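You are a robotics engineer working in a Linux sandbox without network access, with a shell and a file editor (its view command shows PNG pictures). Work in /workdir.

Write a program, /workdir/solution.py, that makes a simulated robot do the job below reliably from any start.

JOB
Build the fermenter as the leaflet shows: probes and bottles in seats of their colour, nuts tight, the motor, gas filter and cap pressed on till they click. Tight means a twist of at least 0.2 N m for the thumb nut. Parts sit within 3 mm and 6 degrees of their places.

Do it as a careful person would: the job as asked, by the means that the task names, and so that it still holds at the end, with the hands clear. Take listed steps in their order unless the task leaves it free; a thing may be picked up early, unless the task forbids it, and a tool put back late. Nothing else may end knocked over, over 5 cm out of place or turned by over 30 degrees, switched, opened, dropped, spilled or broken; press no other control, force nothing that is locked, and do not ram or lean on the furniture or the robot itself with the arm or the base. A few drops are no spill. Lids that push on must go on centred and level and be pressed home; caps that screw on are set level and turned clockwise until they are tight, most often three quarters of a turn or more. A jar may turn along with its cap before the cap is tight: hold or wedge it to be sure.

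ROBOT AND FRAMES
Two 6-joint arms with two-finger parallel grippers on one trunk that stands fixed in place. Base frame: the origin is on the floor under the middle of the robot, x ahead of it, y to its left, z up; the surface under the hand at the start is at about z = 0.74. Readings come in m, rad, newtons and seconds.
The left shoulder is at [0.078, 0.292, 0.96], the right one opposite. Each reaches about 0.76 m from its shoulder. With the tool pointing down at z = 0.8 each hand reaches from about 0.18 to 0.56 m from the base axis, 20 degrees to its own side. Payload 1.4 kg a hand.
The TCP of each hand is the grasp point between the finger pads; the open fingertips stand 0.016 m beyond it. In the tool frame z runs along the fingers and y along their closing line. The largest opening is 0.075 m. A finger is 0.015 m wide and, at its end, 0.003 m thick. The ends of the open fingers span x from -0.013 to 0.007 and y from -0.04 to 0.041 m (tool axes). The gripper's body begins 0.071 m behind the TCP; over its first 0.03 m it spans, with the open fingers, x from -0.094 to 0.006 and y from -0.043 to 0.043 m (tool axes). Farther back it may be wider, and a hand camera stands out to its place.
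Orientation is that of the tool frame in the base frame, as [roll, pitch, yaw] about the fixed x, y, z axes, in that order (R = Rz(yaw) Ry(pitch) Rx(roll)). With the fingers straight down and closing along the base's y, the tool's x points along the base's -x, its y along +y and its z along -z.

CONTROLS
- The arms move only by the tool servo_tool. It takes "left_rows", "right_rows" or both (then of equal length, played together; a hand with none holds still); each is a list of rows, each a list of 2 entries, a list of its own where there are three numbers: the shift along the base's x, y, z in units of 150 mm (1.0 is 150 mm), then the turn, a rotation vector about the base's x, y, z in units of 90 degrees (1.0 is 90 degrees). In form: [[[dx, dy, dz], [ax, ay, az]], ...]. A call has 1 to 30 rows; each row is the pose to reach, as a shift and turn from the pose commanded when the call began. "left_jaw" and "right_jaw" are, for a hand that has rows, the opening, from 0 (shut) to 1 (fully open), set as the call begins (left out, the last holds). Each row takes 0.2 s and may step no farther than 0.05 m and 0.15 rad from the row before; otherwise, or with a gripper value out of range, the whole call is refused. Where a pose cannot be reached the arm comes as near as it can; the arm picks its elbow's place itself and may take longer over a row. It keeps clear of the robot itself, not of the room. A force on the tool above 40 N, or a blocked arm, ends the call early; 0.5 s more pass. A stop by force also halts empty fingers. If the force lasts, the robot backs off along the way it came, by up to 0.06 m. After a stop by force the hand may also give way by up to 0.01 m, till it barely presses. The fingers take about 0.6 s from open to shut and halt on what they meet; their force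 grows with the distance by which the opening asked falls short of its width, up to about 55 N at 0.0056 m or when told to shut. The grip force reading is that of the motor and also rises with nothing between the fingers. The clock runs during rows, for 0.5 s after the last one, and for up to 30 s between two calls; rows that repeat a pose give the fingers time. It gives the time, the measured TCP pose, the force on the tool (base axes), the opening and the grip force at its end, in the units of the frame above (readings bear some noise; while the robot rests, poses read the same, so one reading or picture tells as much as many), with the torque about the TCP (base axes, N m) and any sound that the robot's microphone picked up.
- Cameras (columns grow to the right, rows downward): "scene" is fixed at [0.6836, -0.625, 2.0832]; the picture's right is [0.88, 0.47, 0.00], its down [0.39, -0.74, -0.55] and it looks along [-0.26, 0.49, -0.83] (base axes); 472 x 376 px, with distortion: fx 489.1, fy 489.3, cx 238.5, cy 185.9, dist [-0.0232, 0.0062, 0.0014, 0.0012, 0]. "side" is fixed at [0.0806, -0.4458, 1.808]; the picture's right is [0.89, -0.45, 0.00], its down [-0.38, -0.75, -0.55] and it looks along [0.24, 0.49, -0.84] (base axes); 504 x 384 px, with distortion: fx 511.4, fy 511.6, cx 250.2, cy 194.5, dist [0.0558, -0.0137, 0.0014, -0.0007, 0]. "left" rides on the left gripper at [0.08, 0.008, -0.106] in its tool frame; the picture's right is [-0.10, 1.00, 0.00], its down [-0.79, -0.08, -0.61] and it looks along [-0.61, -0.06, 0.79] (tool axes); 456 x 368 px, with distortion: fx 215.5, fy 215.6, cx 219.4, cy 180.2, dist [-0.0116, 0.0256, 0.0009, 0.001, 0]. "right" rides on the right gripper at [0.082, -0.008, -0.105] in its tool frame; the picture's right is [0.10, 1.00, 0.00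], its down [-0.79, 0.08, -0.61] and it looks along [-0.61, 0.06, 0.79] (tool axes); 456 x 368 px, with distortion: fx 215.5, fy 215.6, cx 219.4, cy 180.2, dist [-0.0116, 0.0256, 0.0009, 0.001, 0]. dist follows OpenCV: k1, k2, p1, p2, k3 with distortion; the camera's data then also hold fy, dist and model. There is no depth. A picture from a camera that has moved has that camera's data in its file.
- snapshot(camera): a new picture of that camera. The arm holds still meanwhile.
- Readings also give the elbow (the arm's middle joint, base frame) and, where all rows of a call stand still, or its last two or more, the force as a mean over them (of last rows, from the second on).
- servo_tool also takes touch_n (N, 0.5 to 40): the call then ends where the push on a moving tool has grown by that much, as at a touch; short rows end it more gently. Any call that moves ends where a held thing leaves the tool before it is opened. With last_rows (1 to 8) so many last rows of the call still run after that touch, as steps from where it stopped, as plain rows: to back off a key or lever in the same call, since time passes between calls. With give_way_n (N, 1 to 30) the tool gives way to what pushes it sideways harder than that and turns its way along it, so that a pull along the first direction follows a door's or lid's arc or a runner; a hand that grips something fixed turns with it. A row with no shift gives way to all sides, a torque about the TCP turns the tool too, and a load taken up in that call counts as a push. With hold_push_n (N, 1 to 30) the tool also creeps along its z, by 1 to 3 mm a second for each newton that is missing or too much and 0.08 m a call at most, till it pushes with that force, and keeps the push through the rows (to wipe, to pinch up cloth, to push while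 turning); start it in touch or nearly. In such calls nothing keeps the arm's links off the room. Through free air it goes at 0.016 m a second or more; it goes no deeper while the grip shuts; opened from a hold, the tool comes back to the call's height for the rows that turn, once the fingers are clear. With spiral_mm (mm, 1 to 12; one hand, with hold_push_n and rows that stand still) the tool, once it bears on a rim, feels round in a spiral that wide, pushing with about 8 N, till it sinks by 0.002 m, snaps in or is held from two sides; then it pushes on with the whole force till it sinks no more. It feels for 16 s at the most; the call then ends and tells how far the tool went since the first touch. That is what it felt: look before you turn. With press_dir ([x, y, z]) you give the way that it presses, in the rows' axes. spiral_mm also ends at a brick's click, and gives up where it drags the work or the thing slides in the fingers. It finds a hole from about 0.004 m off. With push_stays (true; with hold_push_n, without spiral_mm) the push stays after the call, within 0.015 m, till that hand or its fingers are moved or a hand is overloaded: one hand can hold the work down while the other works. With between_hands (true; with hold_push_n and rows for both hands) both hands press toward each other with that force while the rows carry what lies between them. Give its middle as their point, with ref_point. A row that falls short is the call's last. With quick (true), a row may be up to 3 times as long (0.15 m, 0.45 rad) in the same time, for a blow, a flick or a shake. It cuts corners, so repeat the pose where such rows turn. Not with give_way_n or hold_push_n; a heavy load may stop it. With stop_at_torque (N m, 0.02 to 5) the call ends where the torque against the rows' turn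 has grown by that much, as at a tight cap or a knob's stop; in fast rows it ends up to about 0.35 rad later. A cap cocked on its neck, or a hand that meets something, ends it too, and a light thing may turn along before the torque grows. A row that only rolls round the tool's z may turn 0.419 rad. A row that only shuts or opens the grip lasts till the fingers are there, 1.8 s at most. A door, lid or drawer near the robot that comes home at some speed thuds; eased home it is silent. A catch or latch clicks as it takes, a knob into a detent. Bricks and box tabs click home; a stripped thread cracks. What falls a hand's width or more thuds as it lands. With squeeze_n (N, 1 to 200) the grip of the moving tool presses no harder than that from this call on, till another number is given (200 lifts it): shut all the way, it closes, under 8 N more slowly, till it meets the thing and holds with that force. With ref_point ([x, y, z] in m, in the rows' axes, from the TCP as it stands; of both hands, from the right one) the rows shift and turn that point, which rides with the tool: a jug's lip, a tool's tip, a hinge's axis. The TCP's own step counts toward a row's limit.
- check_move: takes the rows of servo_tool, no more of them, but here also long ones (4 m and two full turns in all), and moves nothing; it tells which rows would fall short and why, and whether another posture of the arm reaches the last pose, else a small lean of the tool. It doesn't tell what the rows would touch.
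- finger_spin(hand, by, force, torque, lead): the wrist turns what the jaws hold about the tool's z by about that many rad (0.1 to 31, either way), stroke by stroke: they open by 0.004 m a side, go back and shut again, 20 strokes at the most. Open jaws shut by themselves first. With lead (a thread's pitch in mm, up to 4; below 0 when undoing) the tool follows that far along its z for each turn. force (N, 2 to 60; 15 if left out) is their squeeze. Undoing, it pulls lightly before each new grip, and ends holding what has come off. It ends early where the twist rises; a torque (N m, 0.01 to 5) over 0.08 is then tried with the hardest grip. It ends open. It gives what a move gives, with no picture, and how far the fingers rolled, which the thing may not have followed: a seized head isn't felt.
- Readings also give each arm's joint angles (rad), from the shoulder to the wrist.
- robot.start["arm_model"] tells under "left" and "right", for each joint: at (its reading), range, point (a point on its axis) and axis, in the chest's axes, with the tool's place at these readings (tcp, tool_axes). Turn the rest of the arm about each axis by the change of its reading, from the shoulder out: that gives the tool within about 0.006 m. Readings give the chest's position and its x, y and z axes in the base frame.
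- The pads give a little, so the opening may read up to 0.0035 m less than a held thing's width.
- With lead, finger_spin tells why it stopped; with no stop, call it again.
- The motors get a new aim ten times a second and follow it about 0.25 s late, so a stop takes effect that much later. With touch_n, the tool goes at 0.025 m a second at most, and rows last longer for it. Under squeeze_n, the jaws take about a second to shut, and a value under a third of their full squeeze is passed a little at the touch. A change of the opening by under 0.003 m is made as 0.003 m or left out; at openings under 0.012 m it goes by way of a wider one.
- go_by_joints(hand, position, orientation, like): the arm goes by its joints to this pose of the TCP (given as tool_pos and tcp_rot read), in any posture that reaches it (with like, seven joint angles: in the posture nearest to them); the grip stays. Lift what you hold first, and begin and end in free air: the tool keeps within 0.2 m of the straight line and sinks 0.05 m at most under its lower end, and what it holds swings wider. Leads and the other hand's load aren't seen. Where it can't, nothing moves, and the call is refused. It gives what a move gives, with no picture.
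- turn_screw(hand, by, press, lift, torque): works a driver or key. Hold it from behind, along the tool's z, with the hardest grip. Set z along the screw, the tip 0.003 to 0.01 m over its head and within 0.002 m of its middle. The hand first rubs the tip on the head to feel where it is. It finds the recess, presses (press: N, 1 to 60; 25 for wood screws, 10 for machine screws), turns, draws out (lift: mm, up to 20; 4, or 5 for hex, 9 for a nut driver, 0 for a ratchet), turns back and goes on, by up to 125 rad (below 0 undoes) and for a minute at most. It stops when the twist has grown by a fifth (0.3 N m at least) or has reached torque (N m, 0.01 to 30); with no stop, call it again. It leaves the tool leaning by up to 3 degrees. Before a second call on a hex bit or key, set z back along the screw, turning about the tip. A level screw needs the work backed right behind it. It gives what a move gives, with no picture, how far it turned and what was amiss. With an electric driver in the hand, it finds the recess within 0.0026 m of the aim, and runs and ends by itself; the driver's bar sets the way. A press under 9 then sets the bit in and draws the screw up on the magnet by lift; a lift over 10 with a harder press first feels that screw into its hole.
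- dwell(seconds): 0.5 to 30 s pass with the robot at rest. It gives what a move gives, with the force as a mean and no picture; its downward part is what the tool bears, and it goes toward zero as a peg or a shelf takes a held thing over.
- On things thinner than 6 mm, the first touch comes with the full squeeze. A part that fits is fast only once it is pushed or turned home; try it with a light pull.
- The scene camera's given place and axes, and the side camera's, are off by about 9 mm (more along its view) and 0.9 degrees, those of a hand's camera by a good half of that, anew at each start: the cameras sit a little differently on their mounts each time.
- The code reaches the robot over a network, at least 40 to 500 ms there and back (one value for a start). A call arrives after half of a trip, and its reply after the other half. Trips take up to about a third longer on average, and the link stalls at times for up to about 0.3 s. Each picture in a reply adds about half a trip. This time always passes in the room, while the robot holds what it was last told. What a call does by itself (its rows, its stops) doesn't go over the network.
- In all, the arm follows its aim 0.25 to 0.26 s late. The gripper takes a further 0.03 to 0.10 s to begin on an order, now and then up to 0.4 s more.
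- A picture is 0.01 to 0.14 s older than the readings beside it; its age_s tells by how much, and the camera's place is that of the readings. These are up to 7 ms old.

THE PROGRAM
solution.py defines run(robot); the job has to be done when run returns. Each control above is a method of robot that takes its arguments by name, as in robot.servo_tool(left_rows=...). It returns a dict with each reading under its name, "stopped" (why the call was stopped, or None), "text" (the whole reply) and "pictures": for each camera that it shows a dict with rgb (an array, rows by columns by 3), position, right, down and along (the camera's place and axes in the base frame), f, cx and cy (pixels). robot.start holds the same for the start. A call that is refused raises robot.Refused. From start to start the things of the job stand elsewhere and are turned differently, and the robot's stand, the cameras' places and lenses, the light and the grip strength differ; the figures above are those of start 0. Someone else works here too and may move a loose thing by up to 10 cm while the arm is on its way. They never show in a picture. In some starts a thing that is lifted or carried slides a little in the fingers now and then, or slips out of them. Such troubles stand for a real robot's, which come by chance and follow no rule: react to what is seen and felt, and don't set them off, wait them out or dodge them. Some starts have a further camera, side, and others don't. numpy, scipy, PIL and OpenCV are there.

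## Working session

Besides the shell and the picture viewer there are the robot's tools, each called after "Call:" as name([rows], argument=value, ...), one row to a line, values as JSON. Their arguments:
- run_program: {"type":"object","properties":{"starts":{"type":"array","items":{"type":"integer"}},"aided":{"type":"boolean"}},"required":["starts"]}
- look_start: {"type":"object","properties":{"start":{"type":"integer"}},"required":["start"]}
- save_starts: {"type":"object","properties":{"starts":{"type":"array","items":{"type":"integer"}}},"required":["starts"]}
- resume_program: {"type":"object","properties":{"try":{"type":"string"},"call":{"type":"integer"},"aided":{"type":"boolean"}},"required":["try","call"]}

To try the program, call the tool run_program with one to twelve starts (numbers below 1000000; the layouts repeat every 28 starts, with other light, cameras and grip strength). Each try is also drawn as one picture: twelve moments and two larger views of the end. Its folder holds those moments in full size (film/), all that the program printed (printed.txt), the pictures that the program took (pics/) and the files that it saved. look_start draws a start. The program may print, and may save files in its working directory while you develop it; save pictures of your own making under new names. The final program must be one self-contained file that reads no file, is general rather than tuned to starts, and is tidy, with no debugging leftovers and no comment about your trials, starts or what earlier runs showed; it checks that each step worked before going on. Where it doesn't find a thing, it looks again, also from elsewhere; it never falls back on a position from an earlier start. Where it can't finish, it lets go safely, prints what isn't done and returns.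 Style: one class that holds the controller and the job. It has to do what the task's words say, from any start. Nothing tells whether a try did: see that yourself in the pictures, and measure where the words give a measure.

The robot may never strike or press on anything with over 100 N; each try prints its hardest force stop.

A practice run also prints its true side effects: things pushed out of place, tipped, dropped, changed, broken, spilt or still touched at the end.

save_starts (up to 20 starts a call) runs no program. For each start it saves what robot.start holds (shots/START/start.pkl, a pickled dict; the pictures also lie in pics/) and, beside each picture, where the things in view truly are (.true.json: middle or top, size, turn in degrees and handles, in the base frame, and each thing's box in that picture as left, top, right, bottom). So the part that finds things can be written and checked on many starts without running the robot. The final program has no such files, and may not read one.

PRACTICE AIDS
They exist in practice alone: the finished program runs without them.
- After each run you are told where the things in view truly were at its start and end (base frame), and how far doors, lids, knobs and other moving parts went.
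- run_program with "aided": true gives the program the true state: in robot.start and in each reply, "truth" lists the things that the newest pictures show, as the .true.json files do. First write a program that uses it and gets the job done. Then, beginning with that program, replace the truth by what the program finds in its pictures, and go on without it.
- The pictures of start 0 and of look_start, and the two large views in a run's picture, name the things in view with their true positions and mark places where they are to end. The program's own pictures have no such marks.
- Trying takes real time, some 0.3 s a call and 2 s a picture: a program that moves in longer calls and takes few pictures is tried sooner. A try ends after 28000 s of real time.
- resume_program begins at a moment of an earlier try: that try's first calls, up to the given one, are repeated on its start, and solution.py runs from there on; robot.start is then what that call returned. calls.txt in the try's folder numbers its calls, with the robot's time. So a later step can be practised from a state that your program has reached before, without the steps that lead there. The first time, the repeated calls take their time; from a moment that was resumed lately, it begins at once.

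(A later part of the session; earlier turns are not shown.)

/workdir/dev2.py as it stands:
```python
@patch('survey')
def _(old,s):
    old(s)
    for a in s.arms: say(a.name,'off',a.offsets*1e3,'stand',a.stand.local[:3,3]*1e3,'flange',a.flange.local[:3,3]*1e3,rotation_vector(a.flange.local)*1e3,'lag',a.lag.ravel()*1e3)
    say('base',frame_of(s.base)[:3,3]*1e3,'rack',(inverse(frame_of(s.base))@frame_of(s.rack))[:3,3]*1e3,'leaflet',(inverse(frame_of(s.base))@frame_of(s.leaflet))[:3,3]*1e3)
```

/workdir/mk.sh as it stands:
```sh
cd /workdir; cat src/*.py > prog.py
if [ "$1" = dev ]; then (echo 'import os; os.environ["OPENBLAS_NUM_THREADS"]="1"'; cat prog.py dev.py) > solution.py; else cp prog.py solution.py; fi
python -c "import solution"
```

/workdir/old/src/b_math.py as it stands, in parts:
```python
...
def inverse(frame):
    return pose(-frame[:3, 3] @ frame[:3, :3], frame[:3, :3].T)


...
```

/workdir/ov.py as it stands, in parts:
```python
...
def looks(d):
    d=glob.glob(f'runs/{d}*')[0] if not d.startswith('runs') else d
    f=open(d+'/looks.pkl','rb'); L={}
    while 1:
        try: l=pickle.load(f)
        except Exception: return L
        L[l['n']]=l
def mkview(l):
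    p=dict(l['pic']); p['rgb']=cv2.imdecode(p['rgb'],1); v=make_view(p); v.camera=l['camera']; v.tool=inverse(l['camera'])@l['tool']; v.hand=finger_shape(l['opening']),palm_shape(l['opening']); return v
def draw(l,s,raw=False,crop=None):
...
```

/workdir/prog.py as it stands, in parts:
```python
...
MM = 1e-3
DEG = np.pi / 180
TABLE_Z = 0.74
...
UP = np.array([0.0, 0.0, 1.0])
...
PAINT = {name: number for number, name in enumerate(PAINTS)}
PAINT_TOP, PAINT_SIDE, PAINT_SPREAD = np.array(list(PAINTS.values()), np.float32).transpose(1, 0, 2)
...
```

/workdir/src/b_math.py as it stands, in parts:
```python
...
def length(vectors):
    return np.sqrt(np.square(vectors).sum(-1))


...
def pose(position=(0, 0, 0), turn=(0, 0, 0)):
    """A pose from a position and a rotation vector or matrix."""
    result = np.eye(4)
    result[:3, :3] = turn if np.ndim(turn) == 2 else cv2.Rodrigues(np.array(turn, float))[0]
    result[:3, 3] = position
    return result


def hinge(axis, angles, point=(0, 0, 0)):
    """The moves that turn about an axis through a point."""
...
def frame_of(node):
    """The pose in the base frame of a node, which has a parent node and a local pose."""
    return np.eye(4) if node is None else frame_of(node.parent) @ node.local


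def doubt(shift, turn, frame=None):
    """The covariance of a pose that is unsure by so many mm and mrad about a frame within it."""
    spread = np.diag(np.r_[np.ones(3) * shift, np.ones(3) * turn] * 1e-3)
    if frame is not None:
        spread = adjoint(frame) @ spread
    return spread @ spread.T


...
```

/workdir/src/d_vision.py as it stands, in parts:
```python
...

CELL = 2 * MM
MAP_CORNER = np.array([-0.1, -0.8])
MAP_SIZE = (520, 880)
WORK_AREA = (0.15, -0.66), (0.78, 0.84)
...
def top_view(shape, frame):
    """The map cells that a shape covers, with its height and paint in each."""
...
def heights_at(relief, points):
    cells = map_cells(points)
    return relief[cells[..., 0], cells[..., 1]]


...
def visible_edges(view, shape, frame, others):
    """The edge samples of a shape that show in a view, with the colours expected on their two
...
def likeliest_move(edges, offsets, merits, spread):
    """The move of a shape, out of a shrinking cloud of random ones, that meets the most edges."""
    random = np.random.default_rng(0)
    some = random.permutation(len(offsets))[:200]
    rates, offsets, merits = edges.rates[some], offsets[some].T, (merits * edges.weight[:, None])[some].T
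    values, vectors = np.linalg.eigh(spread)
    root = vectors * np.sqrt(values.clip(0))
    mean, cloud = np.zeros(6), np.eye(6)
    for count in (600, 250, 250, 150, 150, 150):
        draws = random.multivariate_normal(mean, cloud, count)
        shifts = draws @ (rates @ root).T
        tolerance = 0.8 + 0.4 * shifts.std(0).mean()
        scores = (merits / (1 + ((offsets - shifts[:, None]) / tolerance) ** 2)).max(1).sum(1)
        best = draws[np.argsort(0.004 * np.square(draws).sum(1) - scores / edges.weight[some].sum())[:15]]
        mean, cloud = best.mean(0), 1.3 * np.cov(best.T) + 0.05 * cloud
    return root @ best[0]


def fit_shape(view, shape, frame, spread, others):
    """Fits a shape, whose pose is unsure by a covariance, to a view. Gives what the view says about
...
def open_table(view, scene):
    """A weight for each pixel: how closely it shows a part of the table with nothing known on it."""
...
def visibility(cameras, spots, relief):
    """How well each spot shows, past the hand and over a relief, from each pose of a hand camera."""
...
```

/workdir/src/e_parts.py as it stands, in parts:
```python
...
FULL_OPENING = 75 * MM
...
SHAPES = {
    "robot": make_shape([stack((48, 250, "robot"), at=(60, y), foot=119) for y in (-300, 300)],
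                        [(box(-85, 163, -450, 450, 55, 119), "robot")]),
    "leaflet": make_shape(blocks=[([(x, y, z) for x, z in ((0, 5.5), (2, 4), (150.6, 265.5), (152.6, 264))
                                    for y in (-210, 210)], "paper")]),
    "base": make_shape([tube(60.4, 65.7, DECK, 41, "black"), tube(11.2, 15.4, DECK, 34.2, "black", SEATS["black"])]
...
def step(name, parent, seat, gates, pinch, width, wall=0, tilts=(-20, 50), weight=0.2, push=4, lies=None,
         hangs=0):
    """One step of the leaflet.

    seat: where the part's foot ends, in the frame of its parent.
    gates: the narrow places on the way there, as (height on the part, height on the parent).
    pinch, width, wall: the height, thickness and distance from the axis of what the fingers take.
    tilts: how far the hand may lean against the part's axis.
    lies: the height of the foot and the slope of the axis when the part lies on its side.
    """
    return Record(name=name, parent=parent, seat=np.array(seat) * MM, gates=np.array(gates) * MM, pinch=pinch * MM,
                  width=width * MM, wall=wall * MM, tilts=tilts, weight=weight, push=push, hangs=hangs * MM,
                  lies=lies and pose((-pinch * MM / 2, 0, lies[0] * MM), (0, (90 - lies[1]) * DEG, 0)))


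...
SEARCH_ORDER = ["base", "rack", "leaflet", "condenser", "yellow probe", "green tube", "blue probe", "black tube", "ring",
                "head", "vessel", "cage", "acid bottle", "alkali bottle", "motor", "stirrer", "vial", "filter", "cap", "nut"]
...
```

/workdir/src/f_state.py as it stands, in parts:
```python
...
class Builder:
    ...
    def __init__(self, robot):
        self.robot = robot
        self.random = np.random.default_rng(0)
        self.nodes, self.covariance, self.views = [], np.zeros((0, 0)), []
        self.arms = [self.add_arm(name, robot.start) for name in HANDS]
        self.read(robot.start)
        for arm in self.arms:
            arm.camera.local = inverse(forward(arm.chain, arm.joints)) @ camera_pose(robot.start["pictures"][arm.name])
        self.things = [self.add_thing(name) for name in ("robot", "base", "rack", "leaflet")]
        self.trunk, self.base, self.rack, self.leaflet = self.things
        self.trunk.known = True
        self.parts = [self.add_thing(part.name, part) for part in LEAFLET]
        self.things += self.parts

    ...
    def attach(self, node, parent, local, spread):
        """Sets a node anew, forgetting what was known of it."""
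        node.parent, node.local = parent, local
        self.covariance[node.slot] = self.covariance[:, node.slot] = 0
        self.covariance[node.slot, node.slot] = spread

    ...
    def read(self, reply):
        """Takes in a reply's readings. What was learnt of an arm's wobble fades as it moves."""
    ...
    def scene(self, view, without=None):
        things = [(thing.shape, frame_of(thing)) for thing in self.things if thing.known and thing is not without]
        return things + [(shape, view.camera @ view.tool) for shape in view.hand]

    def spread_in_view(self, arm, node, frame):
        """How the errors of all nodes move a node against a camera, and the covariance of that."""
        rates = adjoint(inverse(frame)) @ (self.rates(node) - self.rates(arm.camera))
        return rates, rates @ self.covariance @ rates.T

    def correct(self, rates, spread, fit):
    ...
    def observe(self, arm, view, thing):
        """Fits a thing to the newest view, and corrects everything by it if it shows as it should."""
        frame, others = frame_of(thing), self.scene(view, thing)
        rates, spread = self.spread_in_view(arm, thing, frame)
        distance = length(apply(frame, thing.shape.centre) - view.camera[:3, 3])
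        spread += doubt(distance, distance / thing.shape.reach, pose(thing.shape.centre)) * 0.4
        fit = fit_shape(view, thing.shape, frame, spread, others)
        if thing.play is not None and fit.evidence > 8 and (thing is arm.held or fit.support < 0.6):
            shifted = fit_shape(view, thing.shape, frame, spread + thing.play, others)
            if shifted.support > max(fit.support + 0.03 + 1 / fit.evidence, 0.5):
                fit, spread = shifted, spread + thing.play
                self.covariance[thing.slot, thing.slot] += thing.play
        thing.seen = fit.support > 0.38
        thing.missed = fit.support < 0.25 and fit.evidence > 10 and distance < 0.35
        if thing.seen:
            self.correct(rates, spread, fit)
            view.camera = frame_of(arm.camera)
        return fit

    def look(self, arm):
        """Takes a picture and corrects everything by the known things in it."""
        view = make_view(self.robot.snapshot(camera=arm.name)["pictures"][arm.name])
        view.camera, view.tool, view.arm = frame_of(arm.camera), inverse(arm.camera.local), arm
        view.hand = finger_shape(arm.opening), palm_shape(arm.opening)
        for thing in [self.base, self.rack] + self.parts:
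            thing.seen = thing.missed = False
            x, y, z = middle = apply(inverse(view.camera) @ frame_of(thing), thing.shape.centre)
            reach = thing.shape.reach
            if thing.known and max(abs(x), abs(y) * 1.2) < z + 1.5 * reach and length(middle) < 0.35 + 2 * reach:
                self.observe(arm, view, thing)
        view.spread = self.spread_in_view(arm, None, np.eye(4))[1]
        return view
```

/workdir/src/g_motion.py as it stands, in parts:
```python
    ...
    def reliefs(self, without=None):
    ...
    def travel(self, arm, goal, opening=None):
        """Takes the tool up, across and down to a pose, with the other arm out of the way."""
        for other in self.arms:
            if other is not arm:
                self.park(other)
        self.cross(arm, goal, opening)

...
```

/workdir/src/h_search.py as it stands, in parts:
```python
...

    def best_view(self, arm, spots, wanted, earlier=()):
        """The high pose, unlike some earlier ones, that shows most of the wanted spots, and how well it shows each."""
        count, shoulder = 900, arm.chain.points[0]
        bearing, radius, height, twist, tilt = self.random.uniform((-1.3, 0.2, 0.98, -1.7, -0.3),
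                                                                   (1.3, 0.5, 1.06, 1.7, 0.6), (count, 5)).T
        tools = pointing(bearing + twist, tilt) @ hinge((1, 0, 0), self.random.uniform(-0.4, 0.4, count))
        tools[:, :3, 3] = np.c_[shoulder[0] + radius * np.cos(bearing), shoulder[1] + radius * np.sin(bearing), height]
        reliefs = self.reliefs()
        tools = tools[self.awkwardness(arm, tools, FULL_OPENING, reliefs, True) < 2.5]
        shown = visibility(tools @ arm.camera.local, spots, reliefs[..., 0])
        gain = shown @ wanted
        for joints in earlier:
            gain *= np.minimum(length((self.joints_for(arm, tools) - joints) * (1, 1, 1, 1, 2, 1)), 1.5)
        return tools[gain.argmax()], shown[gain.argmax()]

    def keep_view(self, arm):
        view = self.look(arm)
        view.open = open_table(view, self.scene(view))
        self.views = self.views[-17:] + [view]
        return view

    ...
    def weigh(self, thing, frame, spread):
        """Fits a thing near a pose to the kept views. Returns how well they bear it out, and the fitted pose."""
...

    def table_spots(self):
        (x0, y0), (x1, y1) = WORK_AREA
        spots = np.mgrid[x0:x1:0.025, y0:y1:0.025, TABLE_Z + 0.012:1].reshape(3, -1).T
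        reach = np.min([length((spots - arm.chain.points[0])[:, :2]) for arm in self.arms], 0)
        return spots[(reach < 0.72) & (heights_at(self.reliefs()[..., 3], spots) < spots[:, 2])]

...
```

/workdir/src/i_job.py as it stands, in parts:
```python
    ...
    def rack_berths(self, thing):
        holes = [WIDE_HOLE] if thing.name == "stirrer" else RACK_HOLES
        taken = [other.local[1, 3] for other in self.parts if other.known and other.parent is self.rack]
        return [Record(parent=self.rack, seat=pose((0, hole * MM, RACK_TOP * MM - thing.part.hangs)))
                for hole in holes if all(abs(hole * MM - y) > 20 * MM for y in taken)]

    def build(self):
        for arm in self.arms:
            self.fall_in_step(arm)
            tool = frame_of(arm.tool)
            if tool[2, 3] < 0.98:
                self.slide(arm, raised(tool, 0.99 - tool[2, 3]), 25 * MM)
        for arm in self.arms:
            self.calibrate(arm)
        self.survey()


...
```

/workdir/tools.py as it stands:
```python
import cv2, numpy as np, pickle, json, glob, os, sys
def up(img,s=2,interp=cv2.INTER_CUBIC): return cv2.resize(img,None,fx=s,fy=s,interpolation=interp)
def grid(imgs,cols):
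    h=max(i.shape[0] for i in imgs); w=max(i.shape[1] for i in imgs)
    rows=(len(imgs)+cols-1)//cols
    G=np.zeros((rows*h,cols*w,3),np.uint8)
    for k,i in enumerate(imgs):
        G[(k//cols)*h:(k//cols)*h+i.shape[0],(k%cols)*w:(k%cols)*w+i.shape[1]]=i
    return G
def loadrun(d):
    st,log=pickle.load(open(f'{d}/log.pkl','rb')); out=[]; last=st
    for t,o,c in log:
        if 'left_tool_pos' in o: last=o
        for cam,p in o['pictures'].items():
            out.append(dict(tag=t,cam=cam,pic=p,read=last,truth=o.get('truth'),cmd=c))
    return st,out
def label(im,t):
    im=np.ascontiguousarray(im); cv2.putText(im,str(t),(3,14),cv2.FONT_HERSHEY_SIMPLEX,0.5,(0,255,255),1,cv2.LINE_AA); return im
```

View /workdir/v/a.png

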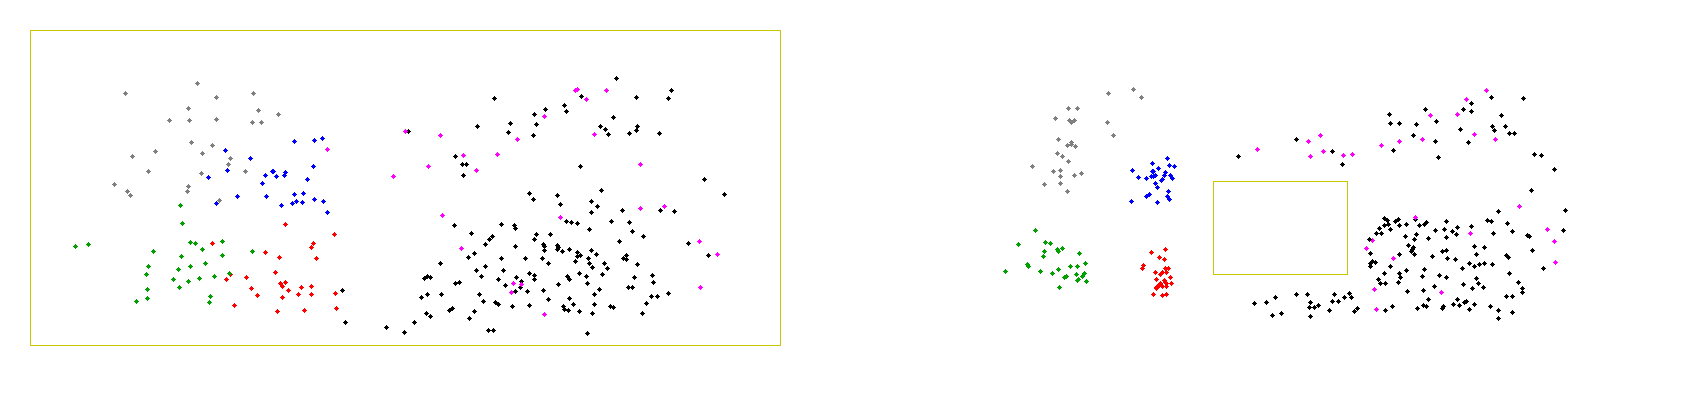

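```bash
cd /workdir; cat > ed.py <<'E'
import re,glob
def find(key):
    r=[p for p in sorted(glob.glob('/workdir/src/*.py')) if key in open(p).read()]
    assert len(r)==1,(key,r); return r[0]
def rep(a,b,n=1):
    p=find(a); s=open(p).read(); assert s.count(a)==n,(a,s.count(a)); open(p,'w').write(s.replace(a,b))
def span(name,ind):
    key=f'\n{ind}def {name}('; p=find(key); s=open(p).read(); a=s.index(key)+1
    m=re.search(r'\n\n+'+(' {0,4}' if ind else '')+r'\S',s[a:]); b=a+m.start()+1 if m else len(s)
    return p,s,a,b
def put(code,after=None):
    """replace (or insert after) functions"""
    code=code.strip('\n'); ind='    ' if code.startswith(' ') else ''
    for part in re.split(r'\n\n+(?='+ind+'def )',code):
        name=re.match(r'\s*def (\w+)',part).group(1)
        try: p,s,a,b=span(name,ind); s=s[:a]+part+'\n'+s[b:]
        except AssertionError: p,s,a,b=span(after,ind); s=s[:b]+('\n' if ind else '\n\n')+part+'\n'+s[b:]
        open(p,'w').write(s); after=name
def cut(name,ind='    '):
    p,s,a,b=span(name,ind); open(p,'w').write(s[:a].rstrip('\n')+'\n'+s[b:])
E
python - <<'E'
from ed import *
put('''
def likely_places(views, shape, attitude, headings, taken, count):
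    """The poses on the table, off the taken map cells, at which a shape's paints best match some views."""
    middle = np.array(MAP_SIZE) // 2
    cells, heights, paints = top_view(shape, pose((*(middle * CELL + MAP_CORNER), TABLE_Z)) @ attitude)
    covered = np.zeros(MAP_SIZE, np.uint8)
    covered[tuple(cells.T)] = 1
    around = np.argwhere(cv2.dilate(covered, np.ones((13, 13))) > cv2.dilate(covered, np.ones((7, 7))))
    keys = paints * 1000 + (heights / max(6 * MM, np.ptp(heights) / 5)).astype(int)
    groups = sorted((keys == key for key in np.unique(keys)), key=np.sum)[-6:]
    layers = [(cells[group], np.median(heights[group]), paints[group][0], group.sum() ** 0.3)
              for group in groups if group.sum() > 12]
    layers.append((around, TABLE_Z, PAINT["table"], 0.4 * sum(layer[3] for layer in layers)))
    (x0, y0), (x1, y1) = WORK_AREA
    grid = np.moveaxis(np.mgrid[x0:x1:PLAN_CELL, y0:y1:PLAN_CELL], 0, -1)
    free, (rows, columns) = ~heights_at(taken, grid), grid.shape[:2]
    width = int(3 * length(cells - middle).max() * CELL / PLAN_CELL) + 3
    scores = np.zeros((len(headings), rows, columns), np.float32)
    for spots, height, paint, weight in layers:
        spots = (np.random.default_rng(0).permutation(spots)[:36] - middle) * CELL / PLAN_CELL
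        plan = paint_plan(views, paint, height, free.shape)
        if paint != PAINT["table"]:
            plan -= 0.7 * cv2.blur(plan, (width, width)).clip(-0.25)
        plan = np.pad(np.float32(np.where(free, plan, -0.6) * weight / len(spots)), width)
        for score, heading in zip(scores, headings):
            for x, y in np.rint(spots @ hinge(UP, heading)[:2, :2].T).astype(int) + width:
                score += plan[x:x + rows, y:y + columns]
    best = scores.max(0)
    for _ in range(count):
        x, y = np.unravel_index(best.argmax(), best.shape)
        yield pose((*grid[x, y], TABLE_Z), UP * headings[scores[:, x, y].argmax()]) @ attitude
        cv2.circle(best, (int(y), int(x)), 7, -99.0, -1)


def paint_plan(views, paint, height, size):
    """A map of the work area that tells how well the views agree that there is a paint at a height."""
    colour = 0.7 * PAINT_TOP[paint] + 0.3 * PAINT_SIDE[paint]
    scaling = np.c_[np.eye(3), -colour] / (PAINT_SPREAD[paint] * (4.5, 2.7, 2.7))[:, None]
    plane = np.array([[0, PLAN_CELL, WORK_AREA[0][0]], [PLAN_CELL, 0, WORK_AREA[0][1]], [0, 0, height], [0, 0, 1]])
    total = np.zeros((*size, 2), np.float32)
    for view in views:
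        unlike = cv2.transform(np.square(cv2.transform(view.colour, scaling)), np.ones((1, 3)))
        votes = 1 / (1 + unlike * unlike) - 0.4
        warp = view.matrix @ (inverse(view.camera) @ plane)[:3]
        total += cv2.warpPerspective(cv2.merge([votes * view.open, view.open]), warp, size[::-1],
                                     flags=cv2.INTER_LINEAR | cv2.WARP_INVERSE_MAP)
    return total[..., 0] / (total[..., 1] + 0.3)
''')
rep("CELL = 2 * MM\n","CELL, PLAN_CELL = 2 * MM, 3 * MM\n")
rep("mean, cloud = np.zeros(6), np.eye(6)","best, cloud = np.zeros((1, 6)), np.eye(6)")
rep("draws = random.multivariate_normal(mean, cloud, count)","draws = np.vstack([np.zeros(6), best[0], random.multivariate_normal(best.mean(0), cloud, count)])")
rep("mean, cloud = best.mean(0), 1.3 *","cloud = 1.3 *")
rep("thing.seen = fit.support > 0.38","thing.seen = fit.support > 0.38 and fit.support > min(0.36 + 0.02 * fit.shift, 0.56)")
rep("for thing in [self.base, self.rack] + self.parts:","for thing in [self.base, self.rack, *self.parts]:")
rep("self.trunk.known = True\n","self.trunk.known = True\n        self.attach(self.trunk, None, np.eye(4), doubt((1, 1, 1), (1, 1, 2)))\n")
put('''
    def keep(self, view):
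        """Keeps a view for finding things, tied to the base."""
        view.open, view.anchor = open_table(view, self.scene(view)), inverse(frame_of(self.base)) @ view.camera
        self.views = self.views[-19:] + [view]

    def observe_fingers(self, arm, view):
        fingers, palm = view.hand
        rates, spread = self.spread_in_view(arm, arm.tool, frame_of(arm.tool))
        spread += doubt(0.2, 3)
        fit = fit_shape(view, fingers, frame_of(arm.tool), spread, [(palm, frame_of(arm.tool))])
        if fit.support > 0.5:
            self.correct(rates, spread, fit)
            view.camera, view.tool = frame_of(arm.camera), inverse(arm.camera.local)

    def calibrate(self, arm):
        """Learns an arm's errors from views of its own fingers and of the base."""
        spots, earlier = np.mgrid[-0.1:0.11:0.04, -0.14:0.15:0.04, 0.05:0.06].reshape(3, -1).T, []
        for _ in range(14):
            middle = frame_of(self.base)[:3, 3] if self.base.known else (0.38, self.random.uniform(0, 0.2), TABLE_Z)
            self.travel(arm, self.best_view(arm, middle + spots, np.ones(len(spots)), earlier)[0], FULL_OPENING)
            view = self.look(arm)
            self.observe_fingers(arm, view)
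            if not self.base.known:
                self.keep(view)
                if self.locate(self.base):
                    self.observe(arm, view, self.base)
                self.base.known, self.views = self.base.seen, []
            if self.base.seen:
                self.observe(arm, view, self.trunk)
                self.keep(view)
                earlier.append(arm.joints)
            if len(earlier) == 4:
                return
        raise RuntimeError("the base is not to be seen")

    def candidates(self, thing):
        """Poses at which a thing may be, with the node that each rests on and how unsure it is."""
        part = thing.part
        if part and part.hangs and self.rack.known:
            for berth in self.rack_berths(thing):
                yield self.rack, frame_of(self.rack) @ berth.seat, doubt((1, 1, 0.3), (15, 15, 0), pose(UP * part.hangs))
        taken, reach = self.reliefs(self.trunk)[..., 0] > TABLE_Z + MM, 5 if part else 15
        for attitude in [np.eye(4)] + (part.lies if part else []):
            turns = attitude[2, 2] < 0.9 or thing.name == "head"
            headings = np.arange(0, 360, 6) if turns else np.zeros(1) if part else np.arange(-24, 25, 3)
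            spread = doubt((reach, reach, 0.2 * bool(part)), (0, 0, 60 * (len(headings) > 1)), inverse(attitude))
            for frame in likely_places(self.views, thing.shape, attitude, headings * DEG, taken, 5):
                yield self.base if self.base.known else None, frame, spread

    def locate(self, thing):
        """Looks for a thing in the kept views."""
        for view in self.views:
            view.camera = frame_of(self.base) @ view.anchor
        best = Record(score=0)
        for parent, frame, spread in self.candidates(thing):
            score, frame = self.weigh(thing, frame, spread)
            if score > best.score:
                best = Record(score=score, parent=parent, frame=frame, spread=spread)
            if score > 0.6:
                break
        if best.score > 0.42:
            self.attach(thing, best.parent, inverse(frame_of(best.parent)) @ best.frame,
                        best.spread * (9 if thing is self.base else 1))
            thing.known, thing.play = True, best.spread if thing.part else None
            for view in self.views:
                view.open = np.minimum(view.open, open_table(view, [(thing.shape, best.frame)]))
        return thing.known

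    def locate_all(self):
        missing = [thing for name in SEARCH_ORDER for thing in self.things if thing.name == name and not thing.known]
        return all([self.locate(thing) for thing in missing])

    def survey(self, middle, extent):
        """Looks over the table from ever new places, around a point first, until everything is found."""
        (x0, y0), (x1, y1) = WORK_AREA
        spots = np.mgrid[x0:x1:0.025, y0:y1:0.025, TABLE_Z + 0.012:1].reshape(3, -1).T
        wanted = 1 / (1 + length((spots - middle)[:, :2] / extent) ** 6)
        for view in self.views:
            wanted *= 1 - 0.6 * visibility(view.camera[None], spots, self.reliefs()[..., 0])[0]
        next_try = 0.45 * wanted.sum()
        for count in range(30):
            wanted *= heights_at(self.reliefs()[..., 3], spots) < spots[:, 2]
            offers = [(arm, *self.best_view(arm, spots, wanted)) for arm in self.arms if not arm.held]
            arm, tool, shown = max(offers, key=lambda offer: offer[2] @ wanted / (1 + offer[0].parked))
            self.travel(arm, tool, FULL_OPENING)
            self.keep(self.look(arm))
            wanted *= 1 - 0.7 * shown
            if wanted.sum() < next_try or count % 6 == 5:
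                next_try = 0.55 * wanted.sum()
                if self.locate_all():
                    return
''','best_view')
cut('keep_view'); cut('table_spots')
rep("lies=lies and pose((-pinch * MM / 2, 0, lies[0] * MM), (0, (90 - lies[1]) * DEG, 0)))","lies=[pose((-pinch * MM / 2, 0, lies[0] * MM), (0, (90 - lies[1]) * DEG, 0))] if lies else [])")
rep("        self.survey()\n","        self.locate(self.rack)\n        self.locate(self.leaflet)\n        self.survey(frame_of(self.base)[:3, 3], (0.33, 0.62))\n")
E
sed -i 's/def _(old,s):/def _(old,s,*a):/; s/    old(s)$/    old(s,*a)/' dev2.py; ./mk.sh dev
```

```text
(no output)
```

Call:
run_program(starts=[7,8,11,15,18,27], aided=true)

```text
start 7: the program ran to its end; ended at 83 s after 35 calls; force stops 0; side effects: none; picture: runs/013_start7/film.png
truly, at the start (base frame, m): culture vessel middle [0.539, 0.449, 0.792], turned -122.0 degrees; baffle cage middle [0.653, 0.65, 0.784], turned 149.0 degrees; sealing ring middle [0.353, 0.476, 0.748], turned -104.0 degrees; fermenter head middle [0.347, 0.749, 0.755], turned -71.0 degrees; stirrer middle [0.409, 0.016, 0.812], turned 19.0 degrees; blue acidity probe middle [0.531, -0.138, 0.83], turned -90.0 degrees; yellow temperature probe middle [0.531, -0.048, 0.83], turned -90.0 degrees; black sampling tube middle [0.531, -0.228, 0.823], turned -90.0 degrees; green gas tube middle [0.531, -0.093, 0.827], turned -90.0 degrees; red condenser middle [0.531, -0.183, 0.886], turned -90.0 degrees; acid bottle middle [0.45, -0.214, 0.778], turned 146.0 degrees; alkali bottle middle [0.629, -0.229, 0.778], turned -144.0 degrees; inoculum vial middle [0.325, -0.037, 0.772], turned -61.0 degrees; thumb nut middle [0.26, 0.215, 0.749],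 turned -177.0 degrees; thumb nut middle [0.576, -0.116, 0.749], turned -50.0 degrees; thumb nut middle [0.305, -0.285, 0.749], turned -178.0 degrees
truly, at the end (base frame, m): culture vessel middle [0.539, 0.449, 0.792], turned -122.0 degrees; baffle cage middle [0.653, 0.65, 0.784], turned 149.0 degrees; sealing ring middle [0.353, 0.476, 0.748], turned -104.0 degrees; fermenter head middle [0.347, 0.749, 0.755], turned -71.0 degrees; stirrer middle [0.409, 0.016, 0.812], turned 19.0 degrees; blue acidity probe middle [0.531, -0.138, 0.83], turned -90.0 degrees; yellow temperature probe middle [0.531, -0.048, 0.83], turned -90.0 degrees; black sampling tube middle [0.531, -0.228, 0.823], turned -90.0 degrees; green gas tube middle [0.531, -0.093, 0.827], turned -90.0 degrees; red condenser middle [0.531, -0.183, 0.886], turned -90.0 degrees; acid bottle middle [0.45, -0.214, 0.778], turned 146.0 degrees; alkali bottle middle [0.629, -0.229, 0.778], turned -144.0 degrees; inoculum vial middle [0.325, -0.037, 0.772], turned -61.0 degrees; thumb nut middle [0.26, 0.215, 0.749], turned -177.0 degrees; thumb nut middle [0.576, -0.116, 0.749], turned -50.0 degrees; thumb nut middle [0.305, -0.285, 0.749], turned -178.0 degrees

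start 8: the program ran to its end; ended at 189 s after 69 calls; force stops 0; side effects: none; picture: runs/013_start8/film.png
truly, at the start (base frame, m): culture vessel middle [0.43, 0.337, 0.792], turned -66.0 degrees; baffle cage middle [0.467, 0.523, 0.784], turned 173.0 degrees; sealing ring middle [0.217, 0.345, 0.748], turned -95.0 degrees; fermenter head middle [0.261, 0.605, 0.755], turned -66.0 degrees; stirrer middle [0.273, -0.127, 0.812], turned 148.0 degrees; blue acidity probe middle [0.431, -0.238, 0.83], turned -90.0 degrees; yellow temperature probe middle [0.431, -0.148, 0.83], turned -90.0 degrees; black sampling tube middle [0.431, -0.328, 0.823], turned -90.0 degrees; green gas tube middle [0.431, -0.193, 0.827], turned -90.0 degrees; red condenser middle [0.431, -0.283, 0.886], turned -90.0 degrees; acid bottle middle [0.261, -0.298, 0.758], turned 109.0 degrees; alkali bottle middle [0.213, -0.384, 0.778], turned 62.0 degrees; inoculum vial middle [0.314, -0.197, 0.772], turned 27.0 degrees; thumb nut middle [0.186, 0.128, 0.749], turned -25.0 degrees; thumb nut middle [0.347, -0.13, 0.749], turned 47.0 degrees; thumb nut middle [0.336, -0.254, 0.749], turned -156.0 degrees
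truly, at the end (base frame, m): culture vessel middle [0.43, 0.337, 0.792], turned -66.0 degrees; baffle cage middle [0.467, 0.523, 0.784], turned 173.0 degrees; sealing ring middle [0.217, 0.345, 0.748], turned -95.0 degrees; fermenter head middle [0.261, 0.605, 0.755], turned -66.0 degrees; stirrer middle [0.273, -0.127, 0.812], turned 148.0 degrees; blue acidity probe middle [0.431, -0.238, 0.83], turned -90.0 degrees; yellow temperature probe middle [0.431, -0.148, 0.83], turned -90.0 degrees; black sampling tube middle [0.431, -0.328, 0.823], turned -90.0 degrees; green gas tube middle [0.431, -0.193, 0.827], turned -90.0 degrees; red condenser middle [0.431, -0.283, 0.886], turned -90.0 degrees; acid bottle middle [0.261, -0.298, 0.758], turned 109.0 degrees; alkali bottle middle [0.213, -0.384, 0.778], turned 62.0 degrees; inoculum vial middle [0.314, -0.197, 0.772], turned 27.0 degrees; thumb nut middle [0.186, 0.128, 0.749], turned -25.0 degrees; thumb nut middle [0.347, -0.13, 0.749], turned 47.0 degrees; thumb nut middle [0.336, -0.254, 0.749], turned -156.0 degrees

start 11: the program ran to its end; ended at 118 s after 48 calls; force stops 0; side effects: none; picture: runs/013_start11/film.png
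truly, at the start (base frame, m): culture vessel middle [0.564, 0.255, 0.792], turned -80.0 degrees; baffle cage middle [0.524, 0.439, 0.784], turned -18.0 degrees; sealing ring middle [0.372, 0.231, 0.748], turned -97.0 degrees; fermenter head middle [0.337, 0.396, 0.755], turned 178.0 degrees; stirrer middle [0.423, -0.38, 0.812], turned -147.0 degrees; blue acidity probe middle [0.531, -0.338, 0.83], turned -90.0 degrees; yellow temperature probe middle [0.531, -0.248, 0.83], turned -90.0 degrees; black sampling tube middle [0.531, -0.428, 0.823], turned -90.0 degrees; green gas tube middle [0.531, -0.293, 0.827], turned -90.0 degrees; red condenser middle [0.531, -0.383, 0.886], turned -90.0 degrees; acid bottle middle [0.431, -0.221, 0.778], turned 44.0 degrees; alkali bottle middle [0.66, -0.442, 0.778], turned -74.0 degrees; inoculum vial middle [0.253, -0.437, 0.772], turned -147.0 degrees; thumb nut middle [0.577, 0.084, 0.749], turned -150.0 degrees; thumb nut middle [0.285, -0.369, 0.749], turned -129.0 degrees; thumb nut middle [0.284, 0.051, 0.749], turned 116.0 degrees
truly, at the end (base frame, m): culture vessel middle [0.564, 0.255, 0.792], turned -80.0 degrees; baffle cage middle [0.524, 0.439, 0.784], turned -18.0 degrees; sealing ring middle [0.372, 0.231, 0.748], turned -97.0 degrees; fermenter head middle [0.337, 0.396, 0.755], turned 178.0 degrees; stirrer middle [0.423, -0.38, 0.812], turned -147.0 degrees; blue acidity probe middle [0.531, -0.338, 0.83], turned -90.0 degrees; yellow temperature probe middle [0.531, -0.248, 0.83], turned -90.0 degrees; black sampling tube middle [0.531, -0.428, 0.823], turned -90.0 degrees; green gas tube middle [0.531, -0.293, 0.827], turned -90.0 degrees; red condenser middle [0.531, -0.383, 0.886], turned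 -90.0 degrees; acid bottle middle [0.431, -0.221, 0.778], turned 44.0 degrees; alkali bottle middle [0.66, -0.442, 0.778], turned -74.0 degrees; inoculum vial middle [0.253, -0.437, 0.772], turned -147.0 degrees; thumb nut middle [0.577, 0.084, 0.749], turned -150.0 degrees; thumb nut middle [0.285, -0.369, 0.749], turned -129.0 degrees; thumb nut middle [0.284, 0.051, 0.749], turned 116.0 degrees

start 15: the program ran to its end; ended at 242 s after 92 calls; force stops 0; side effects: none; picture: runs/013_start15/film.png
truly, at the start (base frame, m): culture vessel middle [0.415, 0.245, 0.792], turned 18.0 degrees; baffle cage middle [0.497, 0.409, 0.784], turned -170.0 degrees; sealing ring middle [0.223, 0.227, 0.748], turned -92.0 degrees; fermenter head middle [0.248, 0.479, 0.755], turned 81.0 degrees; stirrer middle [0.212, -0.188, 0.756], turned 53.0 degrees; blue acidity probe middle [0.431, -0.338, 0.83], turned -90.0 degrees; yellow temperature probe middle [0.431, -0.248, 0.83], turned -90.0 degrees; black sampling tube middle [0.431, -0.428, 0.823], turned -90.0 degrees; green gas tube middle [0.431, -0.293, 0.827], turned -90.0 degrees; red condenser middle [0.431, -0.383, 0.886], turned -90.0 degrees; acid bottle middle [0.349, -0.214, 0.778], turned -85.0 degrees; alkali bottle middle [0.481, -0.509, 0.778], turned -91.0 degrees; inoculum vial middle [0.512, -0.032, 0.772], turned 146.0 degrees; thumb nut middle [0.321, -0.353, 0.749], turned -128.0 degrees; thumb nut middle [0.174, -0.275, 0.749], turned -42.0 degrees; thumb nut middle [0.282, -0.238, 0.749], turned 18.0 degrees
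truly, at the end (base frame, m): culture vessel middle [0.415, 0.245, 0.792], turned 18.0 degrees; baffle cage middle [0.497, 0.409, 0.784], turned -170.0 degrees; sealing ring middle [0.223, 0.227, 0.748], turned -92.0 degrees; fermenter head middle [0.248, 0.479, 0.755], turned 81.0 degrees; stirrer middle [0.212, -0.188, 0.756], turned 53.0 degrees; blue acidity probe middle [0.431, -0.338, 0.83], turned -90.0 degrees; yellow temperature probe middle [0.431, -0.248, 0.83], turned -90.0 degrees; black sampling tube middle [0.431, -0.428, 0.823], turned -90.0 degrees; green gas tube middle [0.431, -0.293, 0.827], turned -90.0 degrees; red condenser middle [0.431, -0.383, 0.886], turned -90.0 degrees; acid bottle middle [0.349, -0.214, 0.778], turned -85.0 degrees; alkali bottle middle [0.481, -0.509, 0.778], turned -91.0 degrees; inoculum vial middle [0.512, -0.032, 0.772], turned 146.0 degrees; thumb nut middle [0.321, -0.353, 0.749], turned -128.0 degrees; thumb nut middle [0.174, -0.275, 0.749], turned -42.0 degrees; thumb nut middle [0.282, -0.238, 0.749], turned 18.0 degrees

start 18: the program ran to its end; ended at 300 s after 98 calls; force stops 0; side effects: none; picture: runs/013_start18/film.png
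truly, at the start (base frame, m): culture vessel middle [0.433, 0.468, 0.792], turned 164.0 degrees; baffle cage middle [0.449, 0.639, 0.784], turned -174.0 degrees; sealing ring middle [0.23, 0.431, 0.748], turned -85.0 degrees; fermenter head middle [0.238, 0.628, 0.755], turned -171.0 degrees; stirrer middle [0.488, 0.113, 0.812], turned 130.0 degrees; blue acidity probe middle [0.431, -0.138, 0.83], turned -90.0 degrees; yellow temperature probe middle [0.431, -0.048, 0.83], turned -90.0 degrees; black sampling tube middle [0.431, -0.228, 0.823], turned -90.0 degrees; green gas tube middle [0.431, -0.093, 0.827], turned -90.0 degrees; red condenser middle [0.431, -0.183, 0.886], turned -90.0 degrees; acid bottle middle [0.287, -0.062, 0.778], turned 45.0 degrees; alkali bottle middle [0.489, -0.027, 0.778], turned 31.0 degrees; inoculum vial middle [0.195, 0.072, 0.772], turned -17.0 degrees; thumb nut middle [0.195, 0.209, 0.749], turned 75.0 degrees; thumb nut middle [0.352, -0.07, 0.749], turned -110.0 degrees; thumb nut middle [0.179, -0.087, 0.749], turned 59.0 degrees
truly, at the end (base frame, m): culture vessel middle [0.433, 0.468, 0.792], turned 164.0 degrees; baffle cage middle [0.449, 0.639, 0.784], turned -174.0 degrees; sealing ring middle [0.23, 0.431, 0.748], turned -85.0 degrees; fermenter head middle [0.238, 0.628, 0.755], turned -171.0 degrees; stirrer middle [0.488, 0.113, 0.812], turned 130.0 degrees; blue acidity probe middle [0.431, -0.138, 0.83], turned -90.0 degrees; yellow temperature probe middle [0.431, -0.048, 0.83], turned -90.0 degrees; black sampling tube middle [0.431, -0.228, 0.823], turned -90.0 degrees; green gas tube middle [0.431, -0.093, 0.827], turned -90.0 degrees; red condenser middle [0.431, -0.183, 0.886], turned -90.0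 degrees; acid bottle middle [0.287, -0.062, 0.778], turned 45.0 degrees; alkali bottle middle [0.489, -0.027, 0.778], turned 31.0 degrees; inoculum vial middle [0.195, 0.072, 0.772], turned -17.0 degrees; thumb nut middle [0.195, 0.209, 0.749], turned 75.0 degrees; thumb nut middle [0.352, -0.07, 0.749], turned -110.0 degrees; thumb nut middle [0.179, -0.087, 0.749], turned 59.0 degrees

start 27: the program ran to its end; ended at 171 s after 62 calls; force stops 0; side effects: none; picture: runs/013_start27/film.png
truly, at the start (base frame, m): culture vessel middle [0.474, 0.375, 0.792], turned 167.0 degrees; baffle cage middle [0.458, 0.646, 0.784], turned 73.0 degrees; sealing ring middle [0.285, 0.407, 0.748], turned -105.0 degrees; fermenter head middle [0.244, 0.606, 0.755], turned 104.0 degrees; stirrer middle [0.499, -0.052, 0.812], turned -142.0 degrees; blue acidity probe middle [0.431, -0.188, 0.83], turned -90.0 degrees; yellow temperature probe middle [0.431, -0.098, 0.83], turned -90.0 degrees; black sampling tube middle [0.431, -0.278, 0.823], turned -90.0 degrees; green gas tube middle [0.431, -0.143, 0.827], turned -90.0 degrees; red condenser middle [0.431, -0.233, 0.886], turned -90.0 degrees; acid bottle middle [0.3, -0.106, 0.778], turned -97.0 degrees; alkali bottle middle [0.226, -0.327, 0.778], turned 76.0 degrees; inoculum vial middle [0.323, -0.277, 0.772], turned -83.0 degrees; thumb nut middle [0.334, -0.048, 0.749], turned 143.0 degrees; thumb nut middle [0.176, 0.092, 0.749], turned -102.0 degrees; thumb nut middle [0.235, -0.091, 0.749], turned 170.0 degrees
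truly, at the end (base frame, m): culture vessel middle [0.474, 0.375, 0.792], turned 167.0 degrees; baffle cage middle [0.458, 0.646, 0.784], turned 73.0 degrees; sealing ring middle [0.285, 0.407, 0.748], turned -105.0 degrees; fermenter head middle [0.244, 0.606, 0.755], turned 104.0 degrees; stirrer middle [0.499, -0.052, 0.812], turned -142.0 degrees; blue acidity probe middle [0.431, -0.188, 0.83], turned -90.0 degrees; yellow temperature probe middle [0.431, -0.098, 0.83], turned -90.0 degrees; black sampling tube middle [0.431, -0.278, 0.823], turned -90.0 degrees; green gas tube middle [0.431, -0.143, 0.827], turned -90.0 degrees; red condenser middle [0.431, -0.233, 0.886], turned -90.0 degrees; acid bottle middle [0.3, -0.106, 0.778], turned -97.0 degrees; alkali bottle middle [0.226, -0.327, 0.778], turned 76.0 degrees; inoculum vial middle [0.323, -0.277, 0.772], turned -83.0 degrees; thumb nut middle [0.334, -0.048, 0.749], turned 143.0 degrees; thumb nut middle [0.176, 0.092, 0.749], turned -102.0 degrees; thumb nut middle [0.235, -0.091, 0.749], turned 170.0 degrees
```

```bash
cd /workdir; for d in runs/013*; do echo $d; grep -E "Error|END|\] base|locate (base|rack|leafl)" $d/log.txt | cut -c1-150; grep locate $d/log.txt | python -c "
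import sys,re
o=[]
for l in sys.stdin:
    m=re.match(r'\[\d+ (p\d+).*locate (.*) (True|False)(.*)',l); sc=[float(x) for x in re.findall(r'(\d\.\d\d)@',l)]
    o.append(f'{m[2][:5]}{m[1]}{m[3][0]}{max(sc):.2f}/{sc.index(max(sc))}'.replace('0.','.'))
print(*o)"; done
```

```text
runs/013_start11
[5 p1 8s c2] locate base True 0.75@424,-7 err 
[21 p8 44s c4] locate rack True 0.78@529,-252 err 
[21 p8 44s c6] locate leaflet False 0.11@153,144 0.14@150,165 0.12@153,114 0.12@150,66 0.12@165,96 err 
[35 p14 79s c11] locate leaflet False 0.15@177,-318 0.08@150,138 0.14@203,-381 0.16@203,-356 0.18@174,-297 err 
[48 p20 118s c24] locate leaflet True 0.80@676,76 err 
[48 p20 118s c24] base [425.9  -1.8 740. ] rack [  99.8 -248.8    0. ] leaflet [250.1  76.7   0. ]
[48 p20 118s c24] END mem 281
basep1T.75/0 rackp8T.78/0 leaflp8F.14/1 leaflp14F.18/4 condep14T.55/3 yellop14T.80/0 greenp14T.75/0 blue p14T.68/0 blackp14T.61/0 ringp14T.78/0 headp14T.78/0 vessep14T.61/0 cagep14T.66/0 acid p14T.84/0 alkalp14T.73/0 motorp14T.82/0 stirrp14T.55/5 vialp14T.68/0 filtep14T.67/0 capp14T.87/0 nutp14T.78/0 nutp14T.70/0 nutp14T.69/0 leaflp20T.80/0
runs/013_start15
[5 p1 8s c1] locate base True 0.66@334,15 err 
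[22 p8 49s c5] locate rack True 0.26@620,150 0.27@619,96 0.78@433,-250 err 
[22 p8 49s c6] locate leaflet True 0.96@581,85 err 
[92 p38 241s c51] base [335.5   0.1 740. ] rack [ 100.3 -249.     0. ] leaflet [245.4  88.1   0. ]
[92 p38 241s c51] END mem 317
basep1T.66/0 rackp8T.78/2 leaflp8T.96/0 condep13T.53/3 yellop13T.70/0 greenp13T.62/0 blue p13T.69/0 blackp13T.69/0 ringp13T.53/0 headp13T.76/0 vessep13T.81/0 cagep13T.57/0 acid p13T.72/0 alkalp13T.77/0 motorp13T.76/0 stirrp13F.38/6 vialp13T.80/0 filtep13T.59/0 capp13T.76/0 nutp13T.70/0 nutp13T.60/0 nutp13F.36/0 stirrp14F.39/6 nutp14F.36/0 stirrp20F.38/6 nutp20F.38/0 stirrp26F.40/6 nutp26T.48/2 stirrp32F.37/6 stirrp38F.35/6
runs/013_start18
[6 p1 12s c2] locate base True 0.60@345,223 0.60@335,214 0.05@426,-72 0.18@462,-78 0.59@340,214 err 
[23 p8 56s c5] locate rack True 0.73@446,-47 err 
[23 p8 56s c7] locate leaflet True 0.49@579,228 0.46@578,219 0.42@578,163 0.51@580,274 0.45@580,183 err 
[98 p38 299s c42] base [343.2 203.1 740. ] rack [ 100.2 -248.1    0. ] leaflet [232.8  72.5   0. ]
[98 p38 299s c42] END mem 304
basep1T.60/0 rackp8T.73/0 leaflp8T.51/3 condep13T.62/3 yellop13T.78/0 greenp13T.67/0 blue p13T.62/0 blackp13T.68/0 ringp13T.65/2 headp13T.74/0 vessep13T.63/0 cagep13T.67/0 acid p13T.70/0 alkalp13F.13/6 motorp13T.72/0 stirrp13T.51/2 vialp13T.45/0 filtep13T.60/0 capp13T.80/0 nutp13T.53/1 nutp13T.51/0 nutp13F.22/0 alkalp14F.13/6 nutp14F.32/0 alkalp20T.74/0 nutp20F.22/0 nutp26F.21/0 nutp32F.34/0 nutp38T.44/0
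runs/013_start27
[5 p1 8s c2] locate base True 0.65@339,165 err 
[22 p8 51s c5] locate rack True 0.76@434,-98 err 
[22 p8 51s c5] locate leaflet True 0.82@576,61 err 
[62 p26 170s c26] base [332.7 151.8 740. ] rack [ 100.6 -248.7    0. ] leaflet [242.3 -89.8   0. ]
[62 p26 170s c26] END mem 295
basep1T.65/0 rackp8T.76/0 leaflp8T.82/0 condep13T.56/3 yellop13T.81/0 greenp13T.64/0 blue p13T.65/0 blackp13T.59/0 ringp13T.72/0 headp13T.79/0 vessep13T.85/0 cagep13T.75/0 acid p13T.80/0 alkalp13T.83/0 motorp13T.65/0 stirrp13T.65/1 vialp13T.77/0 filtep13F.40/0 capp13T.82/0 nutp13T.75/0 nutp13T.68/0 nutp13T.67/0 filtep14F.39/0 filtep20F.39/0 filtep26T.49/0
runs/013_start7
[5 p1 8s c1] locate base True 0.74@422,200 err 
[21 p8 46s c5] locate rack True 0.69@499,-52 err 
[21 p8 46s c6] locate leaflet True 0.21@162,-172 0.05@150,465 0.56@644,109 0.68@643,224 err 
[35 p14 82s c18] base [406.2 196.1 740. ] rack [ 102.  -246.2    0. ] leaflet [239.1  28.6   0. ]
[35 p14 82s c18] END mem 272
basep1T.74/0 rackp8T.69/0 leaflp8T.68/3 condep14T.47/3 yellop14T.78/0 greenp14T.61/0 blue p14T.69/0 blackp14T.52/0 ringp14T.70/0 headp14T.75/0 vessep14T.79/0 cagep14T.66/0 acid p14T.81/0 alkalp14T.66/0 motorp14T.78/0 stirrp14T.65/1 vialp14T.81/0 filtep14T.76/0 capp14T.80/0 nutp14T.74/0 nutp14T.65/0 nutp14T.61/1
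runs/013_start8
[5 p1 8s c2] locate base True 0.30@342,75 0.70@338,100 err 
[23 p8 50s c5] locate rack True 0.77@422,-149 err 
[23 p8 50s c5] locate leaflet True 0.64@568,105 err 
[69 p26 189s c35] base [320.1 100.4 740. ] rack [ 100.5 -248.3    0. ] leaflet [247.3   4.    0. ]
[69 p26 189s c35] END mem 313
basep1T.70/1 rackp8T.77/0 leaflp8T.64/0 condep13T.66/3 yellop13T.82/0 greenp13T.70/0 blue p13T.71/0 blackp13T.59/0 ringp13T.70/1 headp13T.72/0 vessep13T.72/0 cagep13T.77/0 acid p13T.73/5 alkalp13T.77/0 motorp13T.49/0 stirrp13F.35/1 vialp13T.63/0 filtep13F.36/0 capp13T.77/0 nutp13T.72/0 nutp13T.77/0 nutp13F.17/0 stirrp14T.46/1 filtep14F.30/0 nutp14F.16/0 filtep20T.43/0 nutp20F.20/0 nutp26T.52/0
```

```bash
cd /workdir; grep -h "stand" runs/013*/log.txt | cut -c18-150; cat > t.py <<'E'
from ov import *
from lay import truth
ims=[]
for s in (7,18,8):
    L=looks(f'013_start{s}'); sc=[]
    for n,l in L.items():
        v=mkview(l); e=visible_edges(v,SHAPES['robot'],np.eye(4),[(h,l['tool']) for h in v.hand]); sc.append((e.weight.sum(),n))
    ims+=[draw(L[n],1.2) for _,n in sorted(sc)[-3:]]
cv2.imwrite('v/a.png',grid(ims,3))
E
python t.py
```

```text
 left off [-0.5  3.3 -3.8 26.4  5.7 36.2] stand [11.6 -1.4 -2. ] flange [ 1.2 -0.5  0.3] [-2.2 -1.  -0.3] lag [ 1.4 16.9 15.6 10.1 14
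 right off [  2.1   2.8   2.   11.9   9.6 -44.6] stand [8.  0.8 3. ] flange [0.7 0.2 1.6] [-0.1 -1.3 -0.8] lag [ 3.3 20.  12.5 13.6 1
 left off [  9.3  -1.8  -6.2 -27.7  -1.6 -65.3] stand [ 6.3 -0.4  0.3] flange [ 0.7 -0.2 -0.2] [-0.7 -0.5  1.5] lag [ 1.6 19.  12.  1
 right off [ 7.7  3.2  9.6 -2.4 50.3 33.1] stand [17.2  4.4  0.6] flange [-0.   0.  -1.7] [-0.1  0.9  0.5] lag [ 0.5 17.2 11.1 13.3 1
 left off [ -3.9   7.7   0.1 -58.  -17.7 -13.8] stand [12.4  6.6  1.7] flange [ 0.3  0.  -0.2] [-0.3 -0.6  0.1] lag [ 1.  21.2 13.3  
 right off [ -1.8   7.2  -5.3 -44.6 -12.9  49.1] stand [19.1 -2.  -2. ] flange [ 0.4  0.5 -0.4] [0.2 1.4 0.7] lag [ 3.3 17.6 12.8 12.
 left off [  3.8   7.    7.6 -44.8  11.9 -40.1] stand [14.5 -2.7  1. ] flange [0.5 0.2 0.1] [0.  0.6 0.6] lag [ 3.4 17.8 14.7 11.5 17
 right off [ 4.5 -7.9  4.3  6.6 19.4 -2.1] stand [6.1 2.  0.8] flange [ 0.6 -0.  -1.2] [2.4 0.7 0.3] lag [ 5.9 20.5 10.3 10.6 11.5 12
left off [ 11.5  -7.1   6.3  32.6  12.1 -36.4] stand [-8.3  1.   0.8] flange [2.1 1.3 1.7] [ 0.9  2.7 -0.3] lag [ 1.6 16.6 10.6 10.4 
right off [-14.4  -7.6  -5.7 -38.7  -7.4  -5.6] stand [-39.1   0.5   0.5] flange [ 1.4  0.5 -1.2] [ 3.3  1.2 -0.3] lag [ 4.3 18.3 16.
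 left off [ -6.5   4.7   3.5  54.6 -32.6  -3.4] stand [16.3  2.1 -1.4] flange [1.2 0.2 0.6] [ 1.5 -5.8 -0. ] lag [ 2.8 15.2  9.9 11.8
 right off [ -6.7   5.2   5.7  40.2 -38.3  10.7] stand [17.3 -3.9 -3.1] flange [ 0.   0.1 -2.2] [ 3.6 -0.7  0.2] lag [ 5.8 15.1 10.5 
```

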